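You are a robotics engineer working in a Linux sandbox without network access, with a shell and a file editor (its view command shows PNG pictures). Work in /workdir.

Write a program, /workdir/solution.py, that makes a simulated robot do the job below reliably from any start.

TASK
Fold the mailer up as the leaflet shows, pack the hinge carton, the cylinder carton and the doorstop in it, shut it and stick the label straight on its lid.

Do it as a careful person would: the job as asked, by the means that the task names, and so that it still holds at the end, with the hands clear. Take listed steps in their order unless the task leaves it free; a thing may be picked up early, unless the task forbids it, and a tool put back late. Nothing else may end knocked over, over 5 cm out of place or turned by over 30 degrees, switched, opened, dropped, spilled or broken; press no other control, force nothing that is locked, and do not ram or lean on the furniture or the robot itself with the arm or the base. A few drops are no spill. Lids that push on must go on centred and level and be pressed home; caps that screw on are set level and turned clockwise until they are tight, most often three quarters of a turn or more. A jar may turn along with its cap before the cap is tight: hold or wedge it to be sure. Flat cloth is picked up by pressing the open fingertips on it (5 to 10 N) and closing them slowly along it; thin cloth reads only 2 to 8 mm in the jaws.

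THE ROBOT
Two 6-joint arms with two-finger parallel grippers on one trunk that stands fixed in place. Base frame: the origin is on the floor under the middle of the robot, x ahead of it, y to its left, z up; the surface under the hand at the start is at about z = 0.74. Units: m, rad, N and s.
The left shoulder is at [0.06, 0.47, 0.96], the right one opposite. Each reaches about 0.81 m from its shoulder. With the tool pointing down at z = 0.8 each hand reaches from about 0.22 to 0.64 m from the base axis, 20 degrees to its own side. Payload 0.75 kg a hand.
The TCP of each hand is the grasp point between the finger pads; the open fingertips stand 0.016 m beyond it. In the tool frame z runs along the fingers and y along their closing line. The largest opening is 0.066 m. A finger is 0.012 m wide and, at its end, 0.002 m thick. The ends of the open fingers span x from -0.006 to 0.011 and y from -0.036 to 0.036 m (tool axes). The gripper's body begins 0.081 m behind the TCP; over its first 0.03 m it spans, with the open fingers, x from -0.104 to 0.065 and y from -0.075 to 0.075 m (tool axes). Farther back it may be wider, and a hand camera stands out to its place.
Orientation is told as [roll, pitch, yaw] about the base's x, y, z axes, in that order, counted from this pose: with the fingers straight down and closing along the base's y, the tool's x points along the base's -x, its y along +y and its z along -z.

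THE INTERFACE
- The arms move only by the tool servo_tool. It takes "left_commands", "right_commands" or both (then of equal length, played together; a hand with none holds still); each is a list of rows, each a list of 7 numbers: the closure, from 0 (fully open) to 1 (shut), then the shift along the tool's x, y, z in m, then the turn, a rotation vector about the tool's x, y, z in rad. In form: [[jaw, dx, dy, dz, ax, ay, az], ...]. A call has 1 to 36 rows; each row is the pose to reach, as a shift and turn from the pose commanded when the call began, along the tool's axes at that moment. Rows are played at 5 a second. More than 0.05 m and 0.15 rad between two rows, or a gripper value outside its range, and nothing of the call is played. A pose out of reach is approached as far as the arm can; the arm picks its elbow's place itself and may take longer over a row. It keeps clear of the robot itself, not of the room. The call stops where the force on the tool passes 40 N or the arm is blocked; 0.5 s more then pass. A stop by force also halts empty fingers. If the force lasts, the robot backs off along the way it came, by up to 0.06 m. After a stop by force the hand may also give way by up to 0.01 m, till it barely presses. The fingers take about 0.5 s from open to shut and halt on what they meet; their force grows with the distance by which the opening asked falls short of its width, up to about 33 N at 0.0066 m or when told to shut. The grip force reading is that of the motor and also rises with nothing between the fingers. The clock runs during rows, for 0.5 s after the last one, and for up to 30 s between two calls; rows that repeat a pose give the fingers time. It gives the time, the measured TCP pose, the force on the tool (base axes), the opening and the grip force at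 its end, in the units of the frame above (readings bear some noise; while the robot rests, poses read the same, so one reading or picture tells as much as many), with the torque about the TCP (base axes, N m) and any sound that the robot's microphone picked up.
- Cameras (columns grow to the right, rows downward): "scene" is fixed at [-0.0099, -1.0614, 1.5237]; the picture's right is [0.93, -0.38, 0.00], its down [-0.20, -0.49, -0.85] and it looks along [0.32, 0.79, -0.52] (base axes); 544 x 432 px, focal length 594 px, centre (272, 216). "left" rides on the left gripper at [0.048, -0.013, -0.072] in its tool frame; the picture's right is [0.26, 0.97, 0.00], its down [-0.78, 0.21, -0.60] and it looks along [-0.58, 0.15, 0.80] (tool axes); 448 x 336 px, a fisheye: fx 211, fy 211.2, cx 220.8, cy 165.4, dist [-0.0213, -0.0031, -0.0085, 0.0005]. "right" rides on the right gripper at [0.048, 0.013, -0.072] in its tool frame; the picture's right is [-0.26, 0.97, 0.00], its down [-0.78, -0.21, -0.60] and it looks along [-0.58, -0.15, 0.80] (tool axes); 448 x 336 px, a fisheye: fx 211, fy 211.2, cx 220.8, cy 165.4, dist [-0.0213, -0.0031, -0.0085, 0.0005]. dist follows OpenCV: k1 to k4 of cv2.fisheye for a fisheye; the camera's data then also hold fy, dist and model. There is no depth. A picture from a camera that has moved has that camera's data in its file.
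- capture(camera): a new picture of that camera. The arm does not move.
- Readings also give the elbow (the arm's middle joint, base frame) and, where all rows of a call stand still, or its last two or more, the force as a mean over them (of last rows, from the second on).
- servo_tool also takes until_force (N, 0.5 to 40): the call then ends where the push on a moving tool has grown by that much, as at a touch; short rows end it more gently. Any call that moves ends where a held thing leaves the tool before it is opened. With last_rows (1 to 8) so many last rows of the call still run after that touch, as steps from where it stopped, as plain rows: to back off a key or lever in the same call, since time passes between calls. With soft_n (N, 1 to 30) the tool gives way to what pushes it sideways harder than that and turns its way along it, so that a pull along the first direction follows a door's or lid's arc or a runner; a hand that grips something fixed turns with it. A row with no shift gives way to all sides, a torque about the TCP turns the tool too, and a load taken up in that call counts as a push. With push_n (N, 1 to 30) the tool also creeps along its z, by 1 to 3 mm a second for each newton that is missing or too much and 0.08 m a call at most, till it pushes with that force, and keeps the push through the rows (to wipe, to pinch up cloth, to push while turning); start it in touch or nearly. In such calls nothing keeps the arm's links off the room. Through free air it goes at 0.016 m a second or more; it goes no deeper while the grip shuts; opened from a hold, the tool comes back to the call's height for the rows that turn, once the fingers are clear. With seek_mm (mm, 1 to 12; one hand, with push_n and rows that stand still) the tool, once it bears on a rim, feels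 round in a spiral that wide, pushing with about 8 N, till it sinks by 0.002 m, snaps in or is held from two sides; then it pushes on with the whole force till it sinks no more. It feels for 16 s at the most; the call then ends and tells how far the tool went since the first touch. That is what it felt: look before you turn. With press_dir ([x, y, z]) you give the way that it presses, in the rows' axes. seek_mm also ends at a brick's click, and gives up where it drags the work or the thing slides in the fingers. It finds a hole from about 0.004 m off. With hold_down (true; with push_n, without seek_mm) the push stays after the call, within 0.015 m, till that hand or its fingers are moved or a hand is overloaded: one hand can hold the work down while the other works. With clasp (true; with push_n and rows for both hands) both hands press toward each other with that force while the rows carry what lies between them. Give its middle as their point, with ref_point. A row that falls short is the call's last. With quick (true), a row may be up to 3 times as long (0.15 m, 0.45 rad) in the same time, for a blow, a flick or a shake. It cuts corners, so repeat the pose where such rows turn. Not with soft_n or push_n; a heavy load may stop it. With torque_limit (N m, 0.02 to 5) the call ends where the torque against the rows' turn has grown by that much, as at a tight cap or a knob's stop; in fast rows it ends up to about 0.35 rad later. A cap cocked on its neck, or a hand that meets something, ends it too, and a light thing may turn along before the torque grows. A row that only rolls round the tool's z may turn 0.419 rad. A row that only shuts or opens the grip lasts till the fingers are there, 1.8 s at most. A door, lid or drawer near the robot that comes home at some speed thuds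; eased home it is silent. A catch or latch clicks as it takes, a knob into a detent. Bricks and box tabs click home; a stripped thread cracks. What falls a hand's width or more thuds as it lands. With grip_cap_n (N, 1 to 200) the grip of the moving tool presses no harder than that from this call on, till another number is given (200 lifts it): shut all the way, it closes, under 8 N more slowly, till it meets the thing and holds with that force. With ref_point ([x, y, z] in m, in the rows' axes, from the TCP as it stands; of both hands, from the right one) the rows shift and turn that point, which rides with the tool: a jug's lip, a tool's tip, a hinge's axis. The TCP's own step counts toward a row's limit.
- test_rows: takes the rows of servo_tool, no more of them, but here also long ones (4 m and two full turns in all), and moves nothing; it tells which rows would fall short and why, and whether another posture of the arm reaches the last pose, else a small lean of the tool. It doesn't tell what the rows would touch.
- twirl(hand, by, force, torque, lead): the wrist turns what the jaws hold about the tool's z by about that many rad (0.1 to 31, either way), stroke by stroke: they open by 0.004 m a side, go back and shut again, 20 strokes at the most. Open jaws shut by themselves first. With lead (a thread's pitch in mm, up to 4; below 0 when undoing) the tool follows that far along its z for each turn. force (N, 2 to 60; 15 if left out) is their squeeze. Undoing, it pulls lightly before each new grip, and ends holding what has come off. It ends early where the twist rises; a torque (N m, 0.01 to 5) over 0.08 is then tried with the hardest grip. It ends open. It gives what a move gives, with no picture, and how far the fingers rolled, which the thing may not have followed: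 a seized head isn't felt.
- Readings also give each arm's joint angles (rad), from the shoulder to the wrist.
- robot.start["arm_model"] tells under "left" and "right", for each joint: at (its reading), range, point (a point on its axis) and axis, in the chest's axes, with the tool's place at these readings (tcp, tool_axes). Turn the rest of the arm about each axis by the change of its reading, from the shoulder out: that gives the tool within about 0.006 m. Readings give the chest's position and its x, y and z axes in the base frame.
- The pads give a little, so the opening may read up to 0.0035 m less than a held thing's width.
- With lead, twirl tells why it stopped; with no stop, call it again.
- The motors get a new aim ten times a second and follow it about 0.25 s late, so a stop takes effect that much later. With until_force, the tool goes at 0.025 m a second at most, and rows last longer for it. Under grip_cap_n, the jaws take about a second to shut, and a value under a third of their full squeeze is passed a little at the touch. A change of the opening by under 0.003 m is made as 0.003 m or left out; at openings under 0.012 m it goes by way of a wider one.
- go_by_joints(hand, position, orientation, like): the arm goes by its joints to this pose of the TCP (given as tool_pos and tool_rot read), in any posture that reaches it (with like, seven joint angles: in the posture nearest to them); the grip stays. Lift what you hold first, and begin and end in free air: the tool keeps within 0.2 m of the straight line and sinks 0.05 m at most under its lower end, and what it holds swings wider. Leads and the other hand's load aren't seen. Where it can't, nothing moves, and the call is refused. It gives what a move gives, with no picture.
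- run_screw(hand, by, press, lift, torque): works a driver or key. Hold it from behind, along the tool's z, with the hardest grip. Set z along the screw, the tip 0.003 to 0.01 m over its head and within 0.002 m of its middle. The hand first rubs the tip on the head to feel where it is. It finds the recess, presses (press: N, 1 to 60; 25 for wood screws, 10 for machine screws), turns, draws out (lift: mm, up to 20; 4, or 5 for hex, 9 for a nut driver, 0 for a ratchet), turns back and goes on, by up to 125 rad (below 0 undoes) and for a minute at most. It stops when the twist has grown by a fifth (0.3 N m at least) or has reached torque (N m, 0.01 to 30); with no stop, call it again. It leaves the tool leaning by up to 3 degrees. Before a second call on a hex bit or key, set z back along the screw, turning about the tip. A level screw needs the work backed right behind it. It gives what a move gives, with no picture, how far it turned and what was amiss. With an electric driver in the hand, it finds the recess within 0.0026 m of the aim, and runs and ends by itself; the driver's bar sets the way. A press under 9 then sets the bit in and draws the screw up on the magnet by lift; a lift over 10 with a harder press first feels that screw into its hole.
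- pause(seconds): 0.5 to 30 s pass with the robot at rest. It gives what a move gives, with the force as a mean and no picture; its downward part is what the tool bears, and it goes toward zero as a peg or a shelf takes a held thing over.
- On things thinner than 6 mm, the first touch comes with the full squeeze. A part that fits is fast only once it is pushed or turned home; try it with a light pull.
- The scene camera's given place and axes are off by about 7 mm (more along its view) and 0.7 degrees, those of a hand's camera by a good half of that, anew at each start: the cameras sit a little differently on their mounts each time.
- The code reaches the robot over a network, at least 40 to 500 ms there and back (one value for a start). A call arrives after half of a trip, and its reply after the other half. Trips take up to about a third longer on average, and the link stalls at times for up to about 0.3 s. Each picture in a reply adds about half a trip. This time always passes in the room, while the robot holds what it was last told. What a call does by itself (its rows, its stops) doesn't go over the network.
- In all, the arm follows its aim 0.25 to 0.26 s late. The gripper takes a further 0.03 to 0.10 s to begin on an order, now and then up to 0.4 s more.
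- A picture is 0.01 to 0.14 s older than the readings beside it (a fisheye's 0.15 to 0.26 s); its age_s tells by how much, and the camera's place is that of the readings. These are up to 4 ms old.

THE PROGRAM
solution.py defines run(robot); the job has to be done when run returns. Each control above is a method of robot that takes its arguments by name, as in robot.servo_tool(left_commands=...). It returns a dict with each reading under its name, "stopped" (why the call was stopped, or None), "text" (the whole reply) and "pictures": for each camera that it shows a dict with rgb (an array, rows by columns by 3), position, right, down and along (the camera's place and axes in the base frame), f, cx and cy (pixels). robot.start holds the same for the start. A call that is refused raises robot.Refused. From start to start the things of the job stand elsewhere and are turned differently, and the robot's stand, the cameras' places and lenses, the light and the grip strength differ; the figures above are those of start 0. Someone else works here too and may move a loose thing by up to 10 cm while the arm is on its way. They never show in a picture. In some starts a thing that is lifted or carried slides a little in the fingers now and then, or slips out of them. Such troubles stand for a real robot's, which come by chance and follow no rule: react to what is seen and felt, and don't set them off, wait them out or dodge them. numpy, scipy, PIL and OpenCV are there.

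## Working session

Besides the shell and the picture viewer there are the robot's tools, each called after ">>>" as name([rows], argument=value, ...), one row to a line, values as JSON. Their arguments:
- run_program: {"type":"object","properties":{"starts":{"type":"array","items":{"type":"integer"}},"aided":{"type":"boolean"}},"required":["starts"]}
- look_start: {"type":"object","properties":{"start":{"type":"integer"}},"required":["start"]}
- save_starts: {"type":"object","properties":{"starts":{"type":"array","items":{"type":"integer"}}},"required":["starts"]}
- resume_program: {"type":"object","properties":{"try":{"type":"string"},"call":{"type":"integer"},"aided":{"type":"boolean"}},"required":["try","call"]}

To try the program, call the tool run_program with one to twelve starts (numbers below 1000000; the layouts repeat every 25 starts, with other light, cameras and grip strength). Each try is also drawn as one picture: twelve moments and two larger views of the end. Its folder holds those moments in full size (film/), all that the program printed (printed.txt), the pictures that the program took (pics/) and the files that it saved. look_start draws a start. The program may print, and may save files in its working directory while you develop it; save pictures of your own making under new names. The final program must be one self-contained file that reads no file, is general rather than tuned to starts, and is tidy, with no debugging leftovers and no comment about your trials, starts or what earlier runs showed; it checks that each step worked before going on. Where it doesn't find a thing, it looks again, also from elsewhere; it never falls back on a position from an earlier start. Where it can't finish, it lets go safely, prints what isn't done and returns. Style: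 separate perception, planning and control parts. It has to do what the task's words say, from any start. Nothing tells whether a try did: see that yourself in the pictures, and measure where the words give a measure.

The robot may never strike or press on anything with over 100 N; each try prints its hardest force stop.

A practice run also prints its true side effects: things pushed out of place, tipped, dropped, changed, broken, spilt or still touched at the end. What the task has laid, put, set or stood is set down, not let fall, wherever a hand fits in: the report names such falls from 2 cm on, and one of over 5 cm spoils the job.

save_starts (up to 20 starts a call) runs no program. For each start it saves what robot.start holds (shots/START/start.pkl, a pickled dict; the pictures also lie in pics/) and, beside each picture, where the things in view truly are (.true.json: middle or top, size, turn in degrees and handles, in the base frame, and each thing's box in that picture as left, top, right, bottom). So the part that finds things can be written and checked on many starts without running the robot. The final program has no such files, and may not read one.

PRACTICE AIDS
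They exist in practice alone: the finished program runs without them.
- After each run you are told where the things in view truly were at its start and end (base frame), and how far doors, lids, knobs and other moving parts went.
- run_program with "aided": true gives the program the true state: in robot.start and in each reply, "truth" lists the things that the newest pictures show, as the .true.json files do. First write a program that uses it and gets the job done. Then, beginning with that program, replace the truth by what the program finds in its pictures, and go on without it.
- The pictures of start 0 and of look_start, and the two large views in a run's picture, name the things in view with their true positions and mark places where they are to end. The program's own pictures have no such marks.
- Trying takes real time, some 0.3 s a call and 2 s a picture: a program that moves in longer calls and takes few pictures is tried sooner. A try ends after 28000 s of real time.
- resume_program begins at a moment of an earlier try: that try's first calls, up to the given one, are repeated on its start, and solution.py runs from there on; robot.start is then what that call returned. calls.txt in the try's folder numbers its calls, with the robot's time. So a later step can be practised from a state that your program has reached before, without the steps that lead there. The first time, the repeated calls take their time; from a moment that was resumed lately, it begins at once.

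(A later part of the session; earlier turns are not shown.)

```bash
cd /workdir; wc -l src/*.py dev/*.py; cat src/a_geometry.py
```

```text
  303 src/a_geometry.py
  376 src/b_perception.py
  175 src/c_control.py
   27 dev/cam.py
   35 dev/errfit.py
   63 dev/flatfit.py
   59 dev/harness.py
   31 dev/kin0.py
    7 dev/mosaic.py
 1076 total
"""Fold a roll-end mailer, pack three things in it, shut it and stick a label on its lid.

Parts: geometry (arms, cameras, the card), perception, control, planning, and the job itself.
Lengths are in metres and angles in radians, unless a name or a comment says mm or degrees.
"""
import cv2
import numpy as np
from scipy.ndimage import gaussian_filter, map_coordinates
from scipy.spatial.transform import Rotation

# ======================================================================================
# Geometry
# ======================================================================================

HANDS = ("left", "right")
SIDE = {"left": 1, "right": -1}
OTHER = {"left": "right", "right": "left"}
EX, EY, EZ = np.eye(3)
MM, DEG = 0.001, np.pi / 180
TABLE_Z = 0.74
TOOL_DOWN = np.diag([-1.0, 1.0, -1.0])
TIP = np.array([5.0, 0.0, 16.0]) * MM       # the point between the fingertips, from the TCP
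MAX_OPENING = 0.066


class Setback(Exception):
    """A step that could not be done."""


def unit(v):
    v = np.asarray(v, float)
    return v / (np.linalg.norm(v, axis=-1, keepdims=True) + 1e-12)


def wrap(angle, period=2 * np.pi):
    return (angle + period / 2) % period - period / 2


def skew(v):
    return np.array([[0, -v[2], v[1]], [v[2], 0, -v[0]], [-v[1], v[0], 0]])


def turn(rotvec):
    angle = np.sqrt(rotvec[0] ** 2 + rotvec[1] ** 2 + rotvec[2] ** 2)
    if angle < 1e-9:
        return np.eye(3)
    k = skew(rotvec) / angle
    return np.eye(3) + np.sin(angle) * k + (1 - np.cos(angle)) * k @ k


def rotvec(matrix):
    return Rotation.from_matrix(matrix).as_rotvec()


class Pose:
    """A rigid transform; `a @ b` chains two, `a(points)` maps points."""

    def __init__(self, p=(0, 0, 0), R=None):
        self.p = np.array(p, float)
        self.R = np.eye(3) if R is None else np.array(R, float)

    def __matmul__(self, other):
        return Pose(self.p + self.R @ other.p, self.R @ other.R)

    def __call__(self, points):
        return np.asarray(points, float) @ self.R.T + self.p

    def inverse(self):
        return Pose(-self.R.T @ self.p, self.R.T)

    def shifted(self, by):
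        return Pose(self.p + by, self.R)

    def toward(self, other, share):
        spin = turn(rotvec(self.R.T @ other.R) * share)
        return Pose(self.p + (other.p - self.p) * share, self.R @ spin)

    def gap(self, other):
        """Distance and angle to another pose."""
        return np.linalg.norm(other.p - self.p), np.linalg.norm(rotvec(self.R.T @ other.R))


def about(point, spin):
    """The transform that turns by a rotation vector about a point."""
    R = turn(spin)
    return Pose(point - R @ point, R)


def on_table(x, y, yaw):
    return Pose((x, y, TABLE_Z), turn(EZ * yaw))


def tool_axes(pointing, looking):
    """Tool axes with the fingers along `pointing` and the camera facing nearest to `looking`."""
    z = unit(pointing)
    x = -unit(looking - z * (z @ looking))
    return np.column_stack([x, np.cross(z, x), z])


def leaning(heading, tilt, looking):
    """Tool axes with the fingers tilted from straight down toward `heading` (all in degrees)."""
    ahead = turn(EZ * heading * DEG) @ EX
    return turn(np.cross(ahead, EZ) * tilt * DEG) @ turn(EZ * looking * DEG) @ TOOL_DOWN


class Kinematics:
    """The six joints of one arm, from the robot's own description of it."""

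    JOINTS = [0, 1, 3, 4, 5, 6]

    def __init__(self, model, chest):
        pick = lambda key: np.array(model[key], float)[self.JOINTS]
        self.home, self.limits = pick("at"), pick("range")
        self.points, self.axes = pick("point") + chest, unit(pick("axis"))
        axes = Rotation.from_matrix(np.array(model["tool_axes"]).T).as_matrix()
        self.tool = Pose(np.array(model["tcp"]) + chest, axes)

    def chain(self, q):
        """The TCP's pose, and a point and the axis of each joint."""
        R, t = np.eye(3), np.zeros(3)
        points, axes = np.empty((6, 3)), np.empty((6, 3))
        for i in range(6):
            points[i], axes[i] = R @ self.points[i] + t, R @ self.axes[i]
            R = R @ turn(self.axes[i] * (q[i] - self.home[i]))
            t = points[i] - R @ self.points[i]
        return Pose(t, R) @ self.tool, points, axes

    def forward(self, q):
        return self.chain(q)[0]

    def jacobian(self, q, point=None):
        pose, points, axes = self.chain(q)
        point = pose.p if point is None else point
        return np.vstack([np.cross(axes, point - points).T, axes.T])

    def inverse(self, goal, q):
        """The joint angles near q that reach a pose, or None."""
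        q = np.array(q, float)
        for _ in range(40):
            pose, points, axes = self.chain(q)
            error = np.r_[goal.p - pose.p, rotvec(goal.R @ pose.R.T)]
            if np.abs(error).max() < 5e-5:
                return q
            J = np.vstack([np.cross(axes, pose.p - points).T, axes.T])
            step = np.linalg.solve(J.T @ J + 1e-5 * np.eye(6), J.T @ error)
            q = np.clip(q + step * min(1, 0.5 / np.abs(step).max()), *self.limits.T)
        return None


class Lens:
    """A pinhole or fisheye camera model; points and rays are in the camera's axes."""

    def __init__(self, data):
        self.focal = np.array([data["f"], data.get("fy", data["f"])], float)
        self.centre = np.array([data["cx"], data["cy"]], float)
        self.dist = np.array(data["dist"], float) if data.get("model") == "fisheye" else None

    def _stretch(self, angle):
        a2 = angle * angle
        return 1 + a2 * (self.dist[0] + a2 * (self.dist[1] + a2 * (self.dist[2] + a2 * self.dist[3])))

    def project(self, points):
        xy, z = points[..., :2], points[..., 2:]
        if self.dist is None:
            return self.centre + self.focal * xy / np.maximum(z, 1e-3)
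        radius = np.linalg.norm(xy, axis=-1, keepdims=True) + 1e-12
        angle = np.arctan2(radius, z)
        return self.centre + self.focal * xy / radius * angle * self._stretch(np.minimum(angle, 1.2))

    def rays(self, pixels):
        xy = (np.asarray(pixels, float) - self.centre) / self.focal
        if self.dist is None:
            return unit(np.concatenate([xy, np.ones_like(xy[..., :1])], -1))
        radius = np.linalg.norm(xy, axis=-1, keepdims=True) + 1e-12
        angle = radius
        for _ in range(8):
            angle = radius / self._stretch(np.minimum(angle, 1.2))
        return np.concatenate([np.sin(angle) * xy / radius, np.cos(angle)], -1)


def block(x, y, z):
    return np.array([(a, b, c) for a in x for b in y for c in z], float) * MM


def gripper_parts(opening):
    """Convex pieces of the gripper, as corner points in the frame of the fingertips."""
    parts = []
    for side in (1, -1):
        sections = (((-5, 5), 2, 0), ((-24, 14), 20, -46), ((-35, 25), 28, -68))
        finger = np.vstack([block(x, (0, side * thick), (z,)) for x, thick, z in sections])
        parts.append(finger + EY * side * opening / 2)
        parts.append(block((-28, 20), (0, side * 30), (-68, -90)) + EY * side * opening / 2)
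    parts.append(block((-40, 30), (-76, 76), (-84, -128)))
    parts.append(block((-35, 25), (-30, 30), (-128, -240)))
    parts.append(block((-110, -40), (-22, 22), (-95, -143)))
    parts.append(block((30, 60), (-25, 25), (-78, -108)))
    return parts


CARD = 2.8 * MM          # thickness of the card
HINGES = ["front", "back", "lid", "tuck"] + [
    f"{hand} {part}" for hand in HANDS
    for part in ("front ear", "back ear", "outer", "top", "inner", "wing")]


class Panel:
    """One stiff piece of the blank. It is described as it lies flat, in the mailer's frame:
    the origin under the middle of the floor, x toward the lid, y to the left."""

    def __init__(self, name, parent, hinge, outward, outline):
        self.name, self.parent = name, parent
        self.outward = np.array([*outward, 0.0])
        self.pivot = np.array([*hinge, 0.0]) * MM + EZ * CARD / 2
        self.axis = np.cross(self.outward, EZ)
        flat = np.array(outline, np.float32)
        hull = cv2.convexHull(flat, clockwise=False)[:, 0].astype(float) * MM
        along = unit(np.roll(hull, -1, 0) - hull)
        self.normals = np.column_stack([along[:, 1], -along[:, 0]])
        self.offsets = (self.normals * hull).sum(1)
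        self.corners = np.column_stack([hull, np.full(len(hull), CARD / 2)])

    def outside_by(self, flat_points):
        """How far points of the panel's plane lie outside its outline."""
        return (flat_points[..., :2] @ self.normals.T - self.offsets).max(-1)


def make_panels():
    def both(half):
        return half + [(x, -y) for x, y in half]

    panels = [
        Panel("floor", None, (0, 0), (0, 0), both([(-61.5, 103.2), (61.5, 103.2)])),
        Panel("front", "floor", (-61.5, 0), (-1, 0), both([(-61.5, 100), (-124.5, 100)])),
        Panel("back", "floor", (61.5, 0), (1, 0), both([(61.5, 100), (124.7, 100)])),
        Panel("lid", "back", (124.7, 0), (1, 0), both([(124.7, 92), (244.3, 92)])),
        Panel("tuck", "lid", (244.3, 0), (1, 0),
              both([(244.3, 87), (278, 87), (289, 84), (297, 76), (300, 65)]))]
    ear = [(65, 100), (65, 152), (68.5, 155.4), (107.4, 155.4), (120.5, 132.6), (122.8, 100)]
    wing = [(127, 92), (128, 100), (131.5, 108.5), (137.5, 116.5), (145.5, 123.7),
            (162.6, 136.3), (177.5, 145), (218.5, 145), (237, 92)]
    for hand, s in SIDE.items():
        def add(part, parent, hinge, outline):
            panels.append(Panel(f"{hand} {part}", parent, (0, s * hinge), (0, s),
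                                [(x, s * y) for x, y in outline]))

        def band(x0, y0, x1, y1):
            return [(-x0, y0), (x0, y0), (x1, y1), (-x1, y1)]

        add("front ear", "front", 100, [(-x, y) for x, y in ear])
        add("back ear", "back", 100, ear)
        add("outer", "floor", 103.2, band(62.5, 103.2, 62.5, 166.4))
        add("top", f"{hand} outer", 166.4, band(58.3, 166.4, 58.3, 173.3))
        add("inner", f"{hand} top", 173.3, band(58.3, 173.3, 55.3, 232.6))
        add("wing", "lid", 92, wing)
    return {panel.name: panel for panel in panels}


PANELS = make_panels()


class Mailer:
    """The mailer's shape: where its floor lies and how far each crease is folded."""

    def __init__(self, place, angles):
        self.place = np.array(place, float)
        self.angle = dict(angles)
        self.base = on_table(*self.place)
        self.frame = {"floor": self.base}
        for name in HINGES:
            panel = PANELS[name]
            self.frame[name] = self.frame[panel.parent] @ about(panel.pivot, panel.axis * self.angle[name])

    def folded(self, changes):
        """The same mailer with some creases at other angles (in degrees)."""
        return Mailer(self.place, {**self.angle, **{k: v * DEG for k, v in changes.items()}})

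    def degrees(self, name):
        return self.angle[name] / DEG

    def hinge(self, name):
        return self.frame[name](PANELS[name].pivot), self.frame[name].R @ PANELS[name].axis

    def corners(self, name):
        return self.frame[name](PANELS[name].corners)

    def cast(self, origin, rays):
        """For each panel (rows) and ray (columns), the distance at which the ray meets it."""
        hits = np.full((len(PANELS), len(rays)), np.inf)
        for row, (name, panel) in enumerate(PANELS.items()):
            frame = self.frame[name]
            start, way = frame.R.T @ (origin - frame.p), rays @ frame.R
            face = CARD if start[2] > CARD / 2 else 0.0
            reach = (face - start[2]) / np.where(np.abs(way[:, 2]) < 1e-9, 1e-9, way[:, 2])
            inside = (reach > 0) & (panel.outside_by(start + way * reach[:, None]) < 0)
            hits[row, inside] = reach[inside]
        return hits


def carried_by(name):
    """The creases that move a panel."""
    return [] if name == "floor" else [name] + carried_by(PANELS[name].parent)
```

```bash
cd /workdir; cat src/b_perception.py
```

```text
# ======================================================================================
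# Perception
# ======================================================================================

def sample(image, pixels, fill=0.0):
    return map_coordinates(image, [pixels[..., 1], pixels[..., 0]], order=1, cval=fill)


class View:
    """A picture, with the best estimate of where its camera stood."""

    def __init__(self, name, data, joints, grippers):
        self.name, self.joints, self.grippers = name, joints, grippers
        self.lens = Lens(data)
        axes = np.column_stack([data["right"], data["down"], data["along"]])
        self.told = Pose(data["position"], Rotation.from_matrix(axes).as_matrix())
        self.pose = self.told
        self.rgb = np.asarray(data["rgb"], np.float32)
        r, g, b = (gaussian_filter(self.rgb[..., k], 0.6) for k in range(3))
        self.tone = r - 0.65 * g
        self.bright = np.maximum(np.maximum(r, g), b)
        self.redness, self.yellowness = (r - g) / (r + g + 8), (g - b) / (g + b + 8)
        self.card = ((self.redness > -0.04) & (self.redness < 0.25) & (r > 45)
                     & (self.redness + self.yellowness > 0.13))
        self.table = (self.redness < -0.08) & (self.yellowness > -0.1) & (self.yellowness < 0.2)
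        self.hidden = self.bright < 16

    def project(self, points):
        return self.lens.project(self.pose.inverse()(points))

    def rays(self, pixels):
        return self.lens.rays(pixels) @ self.pose.R.T

    def at_height(self, pixels, z):
        rays = self.rays(pixels)
        return self.pose.p + rays * (z - self.pose.p[2]) / np.minimum(rays[..., 2:], -1e-3)

    def hide_grippers(self, tips):
        """Mask what the grippers cover, given the poses of their fingertips."""
        cover = np.zeros(self.tone.shape, np.uint8)
        for hand, tip in tips.items():
            parts = gripper_parts(self.grippers[hand])
            for part in parts[:4] if hand == self.name else parts:
                points = self.pose.inverse()(tip(part))
                if hand != self.name and points[:, 2].min() < 0.01:
                    continue
                shares = np.linspace(0, 1, 5)[:, None, None, None]
                points = (points[:, None] * shares + points[None] * (1 - shares)).reshape(-1, 3)
                pixels = self.lens.project(points[points[:, 2] > -0.01]).clip(-2000, 2000)
                if len(pixels) > 2:
                    cv2.fillConvexPoly(cover, cv2.convexHull(pixels.astype(np.int32)), 1)
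        cover = cv2.dilate(cover, np.ones((9, 9))) > 0
        grey = (np.abs(self.redness) < 0.07) & (np.abs(self.redness + self.yellowness) < 0.12)
        body = (grey & (self.bright < 110)) | (self.bright < 16)
        body |= cover & ~self.table & ((self.bright < 85) | ~self.card)
        body = cv2.morphologyEx(body.astype(np.uint8), cv2.MORPH_OPEN, np.ones((4, 4)))
        self.hidden = cv2.dilate(body, np.ones((3, 3))) > 0

    def seen(self, pixels):
        return sample(self.hidden.astype(np.float32), pixels, 1.0) < 0.2


class Rim:
    """Points spaced along the outlines of all panels and slots of the flat blank."""

    STEP = 5 * MM

    def __init__(self):
        names, points, outward = [], [], []
        for name, panel in PANELS.items():
            corners = panel.corners
            lines = list(zip(corners, np.roll(corners, -1, 0)))
            if name == "floor":
                for sx in (1, -1):
                    for sy in (1, -1):
                        a, b, c, d = (np.array([sx * x, sy * y, 0]) * MM + EZ * CARD / 2
                                      for x, y in ((20, 93), (45, 93), (45, 98), (20, 98)))
                        lines += [(b, a), (a, d), (c, b)] if sx * sy > 0 else [(a, b), (d, a), (b, c)]
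            for a, b in lines:
                count = max(1, int(np.linalg.norm(b - a) / self.STEP))
                for share in (np.arange(count) + 0.5) / count:
                    point = a + (b - a) * share
                    notch = point[0] < -0.124 and abs(point[1]) < 0.014
                    tab = abs(point[1]) > 0.232 and 0.017 < abs(point[0]) < 0.046
                    if not notch and not tab:
                        names.append(name)
                        points.append(point)
                        outward.append(np.cross(unit(b - a), EZ))
        self.row = np.array([list(PANELS).index(name) for name in names])
        self.points, self.outward = np.array(points), np.array(outward)
        self.moved_by = np.array([[hinge in carried_by(name) for hinge in HINGES] for name in names])
        self.slot = (self.row == 0) & (np.abs(self.points[:, 0]) < 0.05) & (np.abs(self.points[:, 1]) < 0.1)


RIM = Rim()


class Edges:
    """The edges that a mailer of a given shape would show in a view."""

    def __init__(self, mailer, view, only=None):
        eye = view.pose.p
        index = np.arange(len(RIM.row)) if only is None else np.flatnonzero(only)
        row = RIM.row[index]
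        Rs = np.array([frame.R for frame in (mailer.frame[name] for name in PANELS)])
        ps = np.array([mailer.frame[name].p for name in PANELS])
        normal = Rs[row, :, 2]
        points = np.einsum("nij,nj->ni", Rs[row], RIM.points[index]) + ps[row]
        outward = np.einsum("nij,nj->ni", Rs[row], RIM.outward[index])
        facing = (unit(eye - points) * normal).sum(1)
        points = points + normal * np.sign(facing)[:, None] * CARD / 2
        pixels = view.project(points)
        along = unit(view.project(points + np.cross(normal, outward) * 1e-4) - pixels)
        across = np.column_stack([-along[:, 1], along[:, 0]])
        across *= np.sign(((view.project(points + outward * 1e-4) - pixels) * across).sum(1))[:, None]
        keep = view.seen(pixels) & (np.abs(facing) > 0.15)
        index, row, points, pixels, across, normal = (
            v[keep] for v in (index, row, points, pixels, across, normal))
        depth = np.linalg.norm(points - eye, axis=1)
        own = np.arange(len(PANELS))[:, None] == row
        inside = np.where(own, np.inf, mailer.cast(eye, view.rays(pixels - across * 1.0)))
        beyond = np.where(own, np.inf, mailer.cast(eye, view.rays(pixels + across * 3.0)))
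        behind, neighbour = beyond.min(0), Rs[beyond.argmin(0), :, 2]
        outline = np.isinf(behind)
        flush = (np.abs((neighbour * normal).sum(1)) > 0.85) & (np.abs(behind - depth) < 0.02)
        keep = (inside.min(0) > depth - 0.002) & (outline | (~flush & (behind > depth - 0.006)))
        keep &= ~(RIM.slot[index] & ~outline)
        self.index, self.points, self.pixels, self.across, self.outline = (
            v[keep] for v in (index, points, pixels, across, outline))

    def strength(self, view, offsets):
        """How much each place across each edge looks like that edge, from 0 to 1."""
        places = self.pixels[:, None] + offsets[None, :, None] * self.across[:, None]
        step = self.across[:, None]
        near, far = sample(view.tone, places - step * 0.7), sample(view.tone, places + step * 0.7)
        contrast = (near - far) / (sample(view.tone, places - step * 2).clip(0) + 25)
        inner = np.abs(near - far) / ((near + far).clip(0) / 2 + 25)
        card, table = view.card.astype(np.float32), view.table.astype(np.float32)
        from_card = sample(card, places - step * 2)
        to_card = np.minimum(sample(card, places + step * 2.5), sample(card, places + step * 5))
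        to_table = np.maximum(sample(table, places + step * 2.5), sample(table, places + step * 5))
        to_other = np.where(RIM.slot[self.index, None], 1.0, (1 - to_card) * (0.5 + 0.5 * to_table))
        value = np.where(self.outline[:, None], contrast.clip(0) * 3 * to_other, inner * 5 * to_card)
        value *= from_card * view.seen(places + step * 2) * view.seen(places - step * 2)
        return value / (1 + value)

    def search(self, view, reach):
        """The offset of the likeliest true edge from each expected one, and a weight for it."""
        offsets = np.arange(-np.ceil(reach.max()) - 1, np.ceil(reach.max()) + 1.01, 0.5)
        value = self.strength(view, offsets)
        mid, before, after = value[:, 1:-1], value[:, :-2], value[:, 2:]
        peak = (mid >= before) & (mid > after) & (np.abs(offsets[1:-1]) <= reach[:, None])
        best = (peak * mid * np.exp(-(offsets[1:-1] / reach[:, None]) ** 2)).argmax(1)
        rows = np.arange(len(best))
        a, b, c = before[rows, best], mid[rows, best], after[rows, best]
        offset = offsets[1:-1][best] + 0.25 * (a - c) / np.minimum(a - 2 * b + c, -1e-6)
        weight = peak[rows, best] * ((b - 0.2) / 0.25).clip(0, 1) * np.where(self.outline, 1.0, 0.5)
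        return offset, weight

    def slopes(self, mailer, view):
        """How the edges move in the picture with the mailer's place, its creases and the camera."""
        moves = [view.project(self.points + axis * 1e-5) - self.pixels for axis in np.eye(3)]
        pull = np.column_stack([(move * self.across).sum(1) for move in moves]) / 1e-5
        columns = [pull[:, :2], np.cross(self.points - mailer.base.p, pull)[:, 2:]]
        for k, name in enumerate(HINGES):
            pivot, axis = mailer.hinge(name)
            columns.append((np.cross(self.points - pivot, pull) @ axis * RIM.moved_by[self.index, k])[:, None])
        return np.hstack(columns + [-pull, -np.cross(self.points - view.pose.p, pull)])


def top_view(view, image, corner, size, cell, z):
    """An image of a view as seen from above: rows run along x, columns along y."""
    x, y = np.meshgrid(*(corner[k] + np.arange(size[k]) * cell for k in (0, 1)), indexing="ij")
    points = np.stack([x, y, np.full_like(x, z)], -1)
    pixels = view.project(points)
    ahead = (points - view.pose.p) @ view.pose.R[:, 2] > 0.02
    return sample(image.astype(np.float32), pixels) * (view.seen(pixels) & ahead)


def match_blank(views, yaws, near=None):
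    """The place (x, y, yaw) where the flat blank best fits the views, and the share that fits."""
    cell, half = 4 * MM, 85
    corner, size = np.array([-0.25, -0.75]), (300, 376)
    plan = sum(top_view(v, v.card * 1.0 - v.table, corner, size, cell, TABLE_Z) for v in views).clip(-1, 1)
    plan = plan.astype(np.float32)
    best = (-np.inf, None, 0.0)
    for yaw in yaws:
        shape = np.zeros((2 * half + 1,) * 2, np.uint8)
        for panel in PANELS.values():
            outline = (panel.corners @ turn(EZ * yaw).T)[:, 1::-1] / cell + half
            cv2.fillConvexPoly(shape, np.round(outline * 8).astype(np.int32), 1, shift=3)
        band = cv2.dilate(shape, np.ones((15, 15))) - cv2.erode(shape, np.ones((15, 15)))
        pattern = ((2.0 * shape - 1) * band + 0.3 * shape).astype(np.float32)
        score = cv2.matchTemplate(plan, pattern, cv2.TM_CCORR)
        xs, ys = (corner[k] + (np.arange(score.shape[k]) + half) * cell for k in (0, 1))
        if near is not None:
            score[np.hypot(xs[:, None] - near[0], ys[None] - near[1]) > near[2]] = -np.inf
        i, j = np.unravel_index(score.argmax(), score.shape)
        if score[i, j] > best[0]:
            best = (score[i, j], np.array([xs[i], ys[j], yaw]), score[i, j] / np.abs(pattern).sum())
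    return best[1:]


class Estimator:
    """A Kalman filter over the mailer's shape and the errors of the arms' and cameras' readings."""

    SHAPE = 3 + len(HINGES)
    ARM_SPREAD = np.r_[np.array([1, 0.8, 0.8, 2.5, 2.5, 2.5]) * DEG,       # joint offsets
                       np.array([2, 2, 5]) * MM,                            # the arm's foot
                       np.array([1, 1, 3]) * MM,                            # the gripper on the wrist
                       np.full(3, 3 * MM), np.full(3, 0.35 * DEG)]          # the camera on the gripper
    SCENE_SPREAD = np.r_[np.full(3, 8 * MM), np.full(3, 0.7 * DEG)]
    JITTER = np.r_[np.full(3, 0.8 * MM), np.full(3, 0.2 * DEG)]
    # Silhouettes of the open fingers as (x, z) in mm from the TCP: the camera's side, the far side.
    FINGERS = ([(28, -34), (10, 15.7), (0, 15.9), (-1.9, -39.7)],
               [(21.7, -22.4), (9.6, 16), (0.2, 16), (-9, -22)])

    def __init__(self, kinematics):
        self.kinematics = kinematics
        n, m = self.SHAPE, len(self.ARM_SPREAD)
        self.part = {"left": slice(n, n + m), "right": slice(n + m, n + 2 * m),
                     "scene": slice(n + 2 * m, n + 2 * m + 6)}
        spread = np.r_[0.03, 0.03, 0.1, np.full(len(HINGES), 1e-3),
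                       self.ARM_SPREAD, self.ARM_SPREAD, self.SCENE_SPREAD]
        self.x, self.P = np.zeros(len(spread)), np.diag(spread ** 2)

    @staticmethod
    def shape(x):
        return Mailer(x[:3], zip(HINGES, x[3:]))

    @property
    def mailer(self):
        return self.shape(self.x)

    def _index(self, name):
        return 3 + HINGES.index(name)

    def doubt(self, name):
        """The standard deviation of a crease's angle, in degrees."""
        k = self._index(name)
        return np.sqrt(self.P[k, k]) / DEG

    def _reset(self, k, value, spread):
        self.P[k, :] = self.P[:, k] = 0
        self.x[k], self.P[k, k] = value, spread ** 2

    def expect(self, angles, spread):
        """Take creases to be at about these angles, give or take `spread` (degrees)."""
        for name, angle in angles.items():
            self._reset(self._index(name), angle * DEG, spread * DEG)

    def expect_place(self, place, shift, spin):
        for k, spread in enumerate((shift, shift, spin)):
            self._reset(k, place[k], spread)

    def loosen(self, shift=0.0, spin=0.0, creases=None):
        """Allow for the mailer having slid, and for creases having moved (by degrees)."""
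        self.P[[0, 1, 2], [0, 1, 2]] += np.array([shift, shift, spin]) ** 2
        for name, spread in (creases or {}).items():
            self.P[self._index(name), self._index(name)] += (spread * DEG) ** 2

    def fix_calibration(self):
        self.P[self.SHAPE:, :] = self.P[:, self.SHAPE:] = 0

    def tool(self, hand, q):
        """Where the TCP truly is at these joint readings."""
        e = self.x[self.part[hand]]
        return self.kinematics[hand].forward(q + e[:6]).shifted(e[6:9]) @ Pose(e[9:12])

    def tip(self, hand, q):
        return self.tool(hand, q) @ Pose(TIP)

    def joints_for(self, hand, tip, near):
        """The joint readings at which the fingertips truly take a pose, or None."""
        e = self.x[self.part[hand]]
        q = self.kinematics[hand].inverse(tip.shifted(-e[6:9]) @ Pose(-TIP - e[9:12]), near + e[:6])
        return None if q is None else q - e[:6]

    def _mount(self, view):
        """A hand camera's pose on its gripper."""
        e = self.x[self.part[view.name]]
        told = self.kinematics[view.name].forward(view.joints[view.name]).inverse() @ view.told
        return Pose(told.p + e[12:15], turn(e[15:18]) @ told.R)

    def place(self, view):
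        """Set a view's camera pose; return how that pose depends on the state."""
        part = self.part[view.name]
        e, slopes = self.x[part], np.zeros((6, len(self.x)))
        if view.name == "scene":
            view.pose = Pose(view.told.p + e[:3], turn(e[3:]) @ view.told.R)
            slopes[:, part] = np.eye(6)
        else:
            q = view.joints[view.name]
            tool = self.tool(view.name, q)
            view.pose = tool @ self._mount(view)
            joints = self.kinematics[view.name].jacobian(q + e[:6], view.pose.p - e[6:9])
            both = np.kron(np.eye(2), tool.R)
            slopes[:, part] = np.hstack([joints, np.eye(6)[:, :3], both[:, :3], both])
        view.hide_grippers({hand: self.tip(hand, view.joints[hand]) for hand in HANDS})
        return slopes

    def fit_fingers(self, views):
        """Find how a hand camera sits on its mount, from its pictures of the open fingers."""
        view = views[0]
        image = gaussian_filter(np.max([v.rgb.max(2) for v in views], 0).clip(0, 130), 0.6)
        shifts = np.mgrid[-22:22.1:0.5, -22:22.1:0.5].reshape(2, -1).T
        for outline, side in zip(self.FINGERS, (-SIDE[view.name], SIDE[view.name])):
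            mount = self._mount(view)
            corners = np.array([(x, side * 32.7, z) for x, z in outline]) * MM
            pixels = view.lens.project(mount.inverse()(corners))
            points, normals = [], []
            for a, b in zip(pixels[:-1], pixels[1:]):
                length, along = np.linalg.norm(b - a), unit(b - a)
                normal = np.array([-along[1], along[0]])
                normal *= np.sign(normal @ (a + b - pixels[0] - pixels[-1]))
                for point in a + np.arange(1.5, length - 1, 1.5)[:, None] * along:
                    if np.linalg.norm(point - pixels[1]) < 35:
                        points.append(point)
                        normals.append(normal)
            places, normals = shifts[:, None] + np.array(points), np.array(normals) * 0.7
            shift = shifts[(sample(image, places + normals) - sample(image, places - normals)).mean(1).argmax()]
            end = corners[1:3].mean(0)
            H, first = np.zeros((2, len(self.x))), self.part[view.name].start + 12
            for k, d in enumerate(np.eye(6) * 1e-5):
                moved = Pose(mount.p + d[:3], turn(d[3:]) @ mount.R)
                H[:, first + k] = (view.lens.project(moved.inverse()(end))
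                                   - view.lens.project(mount.inverse()(end))) / 1e-5
            gain = self.P @ H.T @ np.linalg.inv(H @ self.P @ H.T + np.eye(2) * 0.6 ** 2)
            self.x, self.P = self.x + gain @ shift, self.P - gain @ H @ self.P

    def observe(self, view, start=None):
        """Fit the mailer to a view. Return the share of its expected outline that was found.
        `start` is a first guess of the camera's error, as a shift and a turn."""
        n = self.SHAPE
        A = np.vstack([np.eye(len(self.x))[:n], self.place(view)])
        S = A @ self.P @ A.T + np.diag(np.r_[np.full(n, 1e-10), self.JITTER ** 2])
        prior, camera = np.linalg.inv(S), view.pose
        z, fitted = np.zeros(n + 6), S
        if start is not None:
            z[n:] = start
        for loose in (1.0, 0.6, 0.35, 0.2, 0.1, 0.0, 0.0):
            mailer = self.shape(self.x[:n] + z[:n])
            view.pose = Pose(camera.p + z[n:n + 3], turn(z[n + 3:]) @ camera.R)
            edges = Edges(mailer, view)
            if len(edges.index) < 12:
                view.pose = camera
                return 0.0
            J = edges.slopes(mailer, view)
            spread = np.sqrt(((J @ (S * loose ** 2 + fitted * (loose < 1))) * J).sum(1))
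            reach = (2.5 * spread + 2.5).clip(0, 8 + 24 * loose)
            offset, weight = edges.search(view, reach)
            scale, step = np.maximum(reach / 4, 0.8), np.zeros(n + 6)
            for _ in range(6):
                miss = offset - J @ step
                w = weight / (1 + (miss / scale / 1.5) ** 2) ** 2 / (2.5 * scale) ** 2
                fitted = np.linalg.inv(J.T @ (J * w[:, None]) + prior)
                step = fitted @ (J.T @ (w * offset) - prior @ z)
            z = z + step
        self.edges, self.found = edges, (weight > 0.2) & (np.abs(miss) < 1.6)
        share = self.found[edges.outline].sum() / (edges.outline.sum() + 5)
        if share > 0.4:
            gain = self.P @ A.T @ prior
            self.x, self.P = self.x + gain @ z, self.P - gain @ (S - fitted) @ gain.T
        else:
            view.pose = camera
        return share

    def observe_flat(self, view):
        """As observe, for the flat blank and a camera whose pose may still be far off."""
        self.place(view)
        x, y, yaw = self.x[:3]
        seen, _ = match_blank([view], yaw + np.arange(-10, 11, 2.5) * DEG, (x, y, 0.06))
        fix = on_table(x, y, yaw) @ on_table(*seen).inverse()
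        return self.observe(view, np.r_[fix(view.pose.p) - view.pose.p, rotvec(fix.R)])
```

```bash
cd /workdir; cat src/c_control.py; cat dev/harness.py; cat solution.py; ls runs
```

```text
# ======================================================================================
# Control
# ======================================================================================

OPEN, SHUT = 0.0, 1.0


def closure(opening):
    return float(np.clip(1 - opening / MAX_OPENING, 0, 1))


def resample(start, waypoints, speed, spin=0.5):
    """Poses a row apart along waypoints, at `speed` m/s and `spin` rad/s at most."""
    poses = [start] + list(waypoints)
    gaps = np.array([a.gap(b) for a, b in zip(poses[:-1], poses[1:])])
    clock = np.r_[0, np.cumsum(np.maximum(gaps[:, 0] / speed, gaps[:, 1] / spin) + 1e-6)]
    rows = []
    for t in np.linspace(0, clock[-1], int(np.ceil(clock[-1] * 5)) + 1)[1:]:
        k = min(np.searchsorted(clock, t) - 1, len(gaps) - 1)
        rows.append(poses[k].toward(poses[k + 1], (t - clock[k]) / (clock[k + 1] - clock[k])))
    return rows


class Arm:
    """One arm's readings and commands. Its joints trail their commands by sag and friction,
    so each command leads the aim by the `lag` expected for the way the joint is moving."""

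    FRICTION = np.array([2.5, 6.0, 6.7, 1.5, 3.5, 3.0]) * 1e-3

    def __init__(self, hand, kinematics):
        self.hand, self.kinematics = hand, kinematics
        self.q = self.aim = kinematics.home
        self.lag = self.band(self.q)[0] * 0.7
        self.command = kinematics.forward(self.aim + self.lag)
        self.jaw, self.opening, self.force, self.touching = OPEN, MAX_OPENING, np.zeros(3), False

    def read(self, reply):
        self.q = np.array(reply[f"{self.hand}_joint angles"])[Kinematics.JOINTS]
        self.opening = reply[f"{self.hand}_opening"]
        self.force = np.array(reply[f"{self.hand}_force"])

    def band(self, q):
        """The middle and the half width of the lag of each joint."""
        pose, points, _ = self.kinematics.chain(q)
        lever = np.linalg.norm((0.55 * pose.p + 0.45 * points[4] - points[1])[:2])
        shoulder = np.eye(6)[1] * lever
        return -0.046 * shoulder, self.FRICTION + 0.025 * shoulder

    def start_from_reading(self):
        """Outside contact, take the arm to be where it reads."""
        if not self.touching:
            self.aim, self.lag = self.q, self.aim + self.lag - self.q

    def stopped(self):
        self.aim, self.lag = self.q, np.zeros(6)
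        self.command = self.kinematics.forward(self.q)

    def lead(self, aim):
        """Advance the aim by one row; return the pose to command for it."""
        middle, half = self.band(aim)
        step = aim - self.aim
        self.lag = self.lag + (middle + np.sign(step) * half - self.lag) * (1 - np.exp(-np.abs(step) / 0.004))
        self.aim = aim
        return self.kinematics.forward(aim + self.lag)


class Rig:
    """The robot, moved in terms of where its fingertips truly are."""

    ROWS = 36

    def __init__(self, robot):
        self.robot = robot
        chest = np.array(robot.start["chest position"]).round(3)
        self.arms = {hand: Arm(hand, Kinematics(robot.start["arm_model"][hand], chest)) for hand in HANDS}
        self.estimator = Estimator({hand: arm.kinematics for hand, arm in self.arms.items()})
        self.heard = ""
        self._read(robot.start)

    def _read(self, reply):
        for arm in self.arms.values():
            arm.read(reply)
        self.heard += " ".join(line for line in reply["text"].splitlines() if "sound" in line or "heard" in line)

    def tip(self, hand):
        return self.estimator.tip(hand, self.arms[hand].q)

    def aim(self, hand):
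        return self.estimator.tip(hand, self.arms[hand].aim)

    def view(self, name, data):
        view = View(name, data, {hand: arm.q for hand, arm in self.arms.items()},
                    {hand: arm.opening for hand, arm in self.arms.items()})
        self.estimator.place(view)
        return view

    def look(self, name):
        return self.view(name, self.robot.capture(camera=name)["pictures"][name])

    def wait(self, seconds=0.5):
        self._read(self.robot.pause(seconds=seconds))

    def joint_path(self, hand, poses, q=None):
        """Joint readings along a path, or None if the arm cannot follow it smoothly."""
        q, path = self.arms[hand].aim if q is None else q, []
        for pose in poses:
            q = self.estimator.joints_for(hand, pose, q)
            if q is None or q[2] < 0.25:
                return None
            path.append(q)
        return path

    def play(self, tracks, jaws=None, rest=0, **options):
        """Play one pose a row for each hand in `tracks`, then `rest` still rows.
        Return why the robot stopped early, or None."""
        count = max(len(track) for track in tracks.values()) + rest
        plans = {}
        for hand, track in tracks.items():
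            path = self.joint_path(hand, track)
            if path is None:
                raise Setback(f"the {hand} arm cannot reach {np.round(track[-1].p, 3)}")
            jaw = np.atleast_1d((jaws or {}).get(hand, self.arms[hand].jaw))
            plans[hand] = [(path[min(k, len(path) - 1)], jaw[min(k, len(jaw) - 1)]) for k in range(count)]
        steps = []
        for k in range(count):
            goals = {hand: self.arms[hand].lead(plan[k][0]) for hand, plan in plans.items()}
            last = steps[-1] if steps else {hand: (self.arms[hand].command,) for hand in plans}
            gaps = np.array([last[hand][0].gap(goals[hand]) for hand in plans])
            pieces = int((gaps / (0.048, 0.145)).max()) + 1
            steps += [{hand: (last[hand][0].toward(goals[hand], (i + 1) / pieces), plans[hand][k][1])
                       for hand in plans} for i in range(pieces)]
        for first in range(0, len(steps), self.ROWS):
            stop = self._send(steps[first:first + self.ROWS], options)
            if stop:
                return stop
        return None

    def _send(self, steps, options):
        commands = {}
        for hand in steps[0]:
            arm = self.arms[hand]
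            moves = [(arm.command.inverse() @ step[hand][0], step[hand][1]) for step in steps]
            commands[f"{hand}_commands"] = [[float(jaw), *move.p.tolist(), *rotvec(move.R).tolist()]
                                            for move, jaw in moves]
            arm.command, arm.jaw = steps[-1][hand]
        reply = self.robot.servo_tool(**commands, **options)
        self._read(reply)
        lost = "out of reach" in reply["text"]
        if reply["stopped"] or lost:
            for hand in steps[0]:
                self.arms[hand].stopped()
        return reply["stopped"] or ("out of reach" if lost else None)

    def move(self, paths, speed=0.14, jaws=None, touching=False, rest=0, spin=0.55, **options):
        """Move hands through waypoints. `touching` tells that they end up pressing on something."""
        tracks = {}
        for hand, waypoints in paths.items():
            self.arms[hand].start_from_reading()
            self.arms[hand].touching = touching
            tracks[hand] = resample(self.aim(hand), waypoints, speed, spin)
        return self.play(tracks, jaws, rest, **options)

    def settle(self, hand, goal, within=1.2 * MM):
        """Bring a free hand exactly to a pose."""
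        for _ in range(3):
            if self.tip(hand).gap(goal)[0] < within:
                break
            self.move({hand: [goal]}, 0.05, rest=1)

    def grip(self, hand, jaw, **options):
        """Open or shut a hand where it is."""
        self._send([{hand: (self.arms[hand].command, jaw)}] * 3, options)
        return self.arms[hand].opening


import sys, os, glob, pickle, time, types
import numpy as np, cv2
def build():
    return ''.join(open(f).read() for f in sorted(glob.glob('/workdir/src/[a-z]_*.py')))
sol=types.ModuleType('sol'); sys.modules['sol']=sol
for f in sorted(glob.glob('/workdir/src/[a-z]_*.py')): exec(compile(open(f).read(),f,'exec'),sol.__dict__)
from sol import *
np.set_printoptions(precision=1,suppress=True,linewidth=170)
def draw(view,mailer=None,S=1.5):
    im=cv2.resize(view.rgb.astype(np.uint8)[:,:,::-1],None,fx=S,fy=S,interpolation=cv2.INTER_CUBIC)
    if mailer is not None:
        E=Edges(mailer,view)
        if len(E.index):
          off,w=E.search(view,np.full(len(E.index),2.5)); ok=(w>.2)&(abs(off)<1.6)
          for p,o,k in zip((E.pixels+.5)*S-.5,E.outline,ok): cv2.circle(im,(int(round(p[0])),int(round(p[1]))),1,((0,255,0) if o else (255,255,0)) if k else ((0,0,255) if o else (255,0,255)),-1)
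    return im if view.name=='scene' else im[::-1,::-1].copy()
def grid(ims,n):
    h=max(i.shape[0] for i in ims); w=max(i.shape[1] for i in ims)
    ims=[np.pad(i,((0,h-i.shape[0]),(0,w-i.shape[1]),(0,0))) for i in ims]; ims+=[ims[0]*0]*(-len(ims)%n)
    return np.vstack([np.hstack(ims[r:r+n]) for r in range(0,len(ims),n)])
def short(n): return n.replace('mailer ','').replace(' wall','').replace('lid wing','wing').replace(' flap','')
class Logged:
    def __init__(s,robot,n=0): s._r=robot; s.n=n; s.start=robot.start; s.Refused=robot.Refused; s.truth={}; s.fresh={}; s.time=0; s._note(robot.start)
    def _note(s,r):
        s.time=r.get('time_s',s.time)
        t=r.get('truth')
        if t and r.get('pictures'):
            for x in (t['things'] if isinstance(t,dict) else t): s.truth[short(x['name'])]=x; s.fresh[short(x['name'])]=x
    def __getattr__(s,k):
        if k.startswith('_'): raise AttributeError(k)
        f=getattr(s._r,k)
        def g(**kw):
            try: r=f(**kw)
            finally: s.n+=1
            s._note(r)
            for l in r['text'].splitlines():
                if not any(w in l for w in('_tool_','_force','_torque','_opening','joint angles','_elbow','chest ','time_s','allow a turn','stops so far')) and l!='taken': print(f'  [{s.n}]',l[:260])
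            return r
        return g
    def angles(s):
        f,s.fresh=s.fresh,{}
        m=f.get('mailer')
        return (f"mailer {m['centre']} {m['yaw']+90} t{m['tilt']} " if m else '')+' '.join(f"{k.replace('right ','R').replace('left ','L')}={v['now']:.0f}" for k,v in f.items() if 'now' in v and abs(v['now'])>.6)
def save(obj,rig,name):
    r=rig.robot; rig.robot=None; pickle.dump((obj,r.n),open(f'ck_{name}.pkl','wb')); rig.robot=r; print(f'CHECKPOINT {name} call {r.n} t={r.time}')
def restore(robot,run,name):
    obj,n=pickle.load(open(glob.glob(f'/workdir/runs/{run}*/ck_{name}.pkl')[0],'rb'))
    rig=obj if isinstance(obj,Rig) else obj.rig
    rig.robot=Logged(robot,n); return obj
SHOTS=[]
def shot(rig,label,names=('left','right','scene'),overlay=False):
    vs=[]
    for n in names:
        v=rig.look(n); vs.append(v); im=draw(v,rig.estimator.mailer if overlay else None,1 if n!='scene' else .8235)[:336]
        cv2.putText(im,label,(5,20),0,.6,(0,255,255),2); SHOTS.append(im)
    print(label,'|',rig.robot.angles(),'|',*[f'{h[0]}:{rig.estimator.mailer.base.inverse()(rig.tip(h).p)*1e3} Fz{rig.arms[h].force[2]:.0f} o{rig.arms[h].opening*1e3:.1f}' for h in HANDS])
    pickle.dump((vs,rig.estimator,dict(rig.robot.truth)),open(f'shot_{len(SHOTS):03d}.pkl','wb'))
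    cv2.imwrite('shots.png',grid(SHOTS[-24:],4 if len(names)!=3 else 3))
    return vs
import sys; sys.path.insert(0,'/workdir/dev')
from harness import *
def run(robot):
    rig=Rig(Logged(robot)); est=rig.estimator
    V0=[rig.view(n,d) for n,d in robot.start['pictures'].items()]
    pl,sh=match_blank(V0,np.arange(-60,61,5)*DEG); est.expect_place(pl,.03,.1)
    V={h:[] for h in HANDS}
    for (x,y,z,head,tilt,look) in [(0,.17,.17,0,0,-20),(-.02,.16,.11,-60,30,-90),(.02,.15,.10,-90,30,-20),(.09,.13,.11,-30,25,-140),(-.05,.14,.08,0,15,10)]:
        B=est.mailer.base
        G={h:B@Pose((x,s*y,z),leaning(s*head,tilt,s*look)) for h,s in SIDE.items()}
        rig.move({h:[G[h]] for h in HANDS},rest=2)
        for h in HANDS:
            v=rig.look(h); V[h].append(v); print(h,(rig.tip(h).p-G[h].p)*1e3,round(est.observe_flat(v) if len(V[h])<3 else est.observe(v),2))
    for h in HANDS: est.fit_fingers(V[h])
    print(est.observe(rig.look('scene')),est.x[:3]*[1e3,1e3,57.3]); est.fix_calibration()
    save(rig,rig,'cal')
    B=est.mailer.base
    hold=B@Pose((0,.04,0),leaning(-90,25,-90))
    rig.move({'left':[hold.shifted(EZ*.03)]})
    for z in (10,6,3,0,-3,-6):
        rig.move({'left':[hold.shifted(EZ*z*MM)]},.04,touching=z<5); print(z,B.inverse()(rig.tip('left').p)*1e3,rig.arms['left'].force)
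    save(rig,rig,'hold')
    R=B.R@leaning(90,45,0)
    def low(y,z,x=0): return Pose(B(np.array([x,y,z])*MM),R)@Pose((0,.034,0))
    lowpos=lambda:B.inverse()(rig.tip('right')((0,-.034,0)))*1e3
    rig.move({'right':[low(-245,40),low(-245,10)]})
    for y,z in [(-245,3),(-245,-2),(-238,-2),(-232,-2),(-228,-2),(-228,3),(-227,10),(-225,20)]:
        rig.move({'right':[low(y,z)]},.03,touching=True); print((y,z),lowpos())
        if y>-235: shot(rig,f'{y},{z}',('right','scene'))
003_start21
004_start21
005_start0
005_start21
006_start6
007_start21
```

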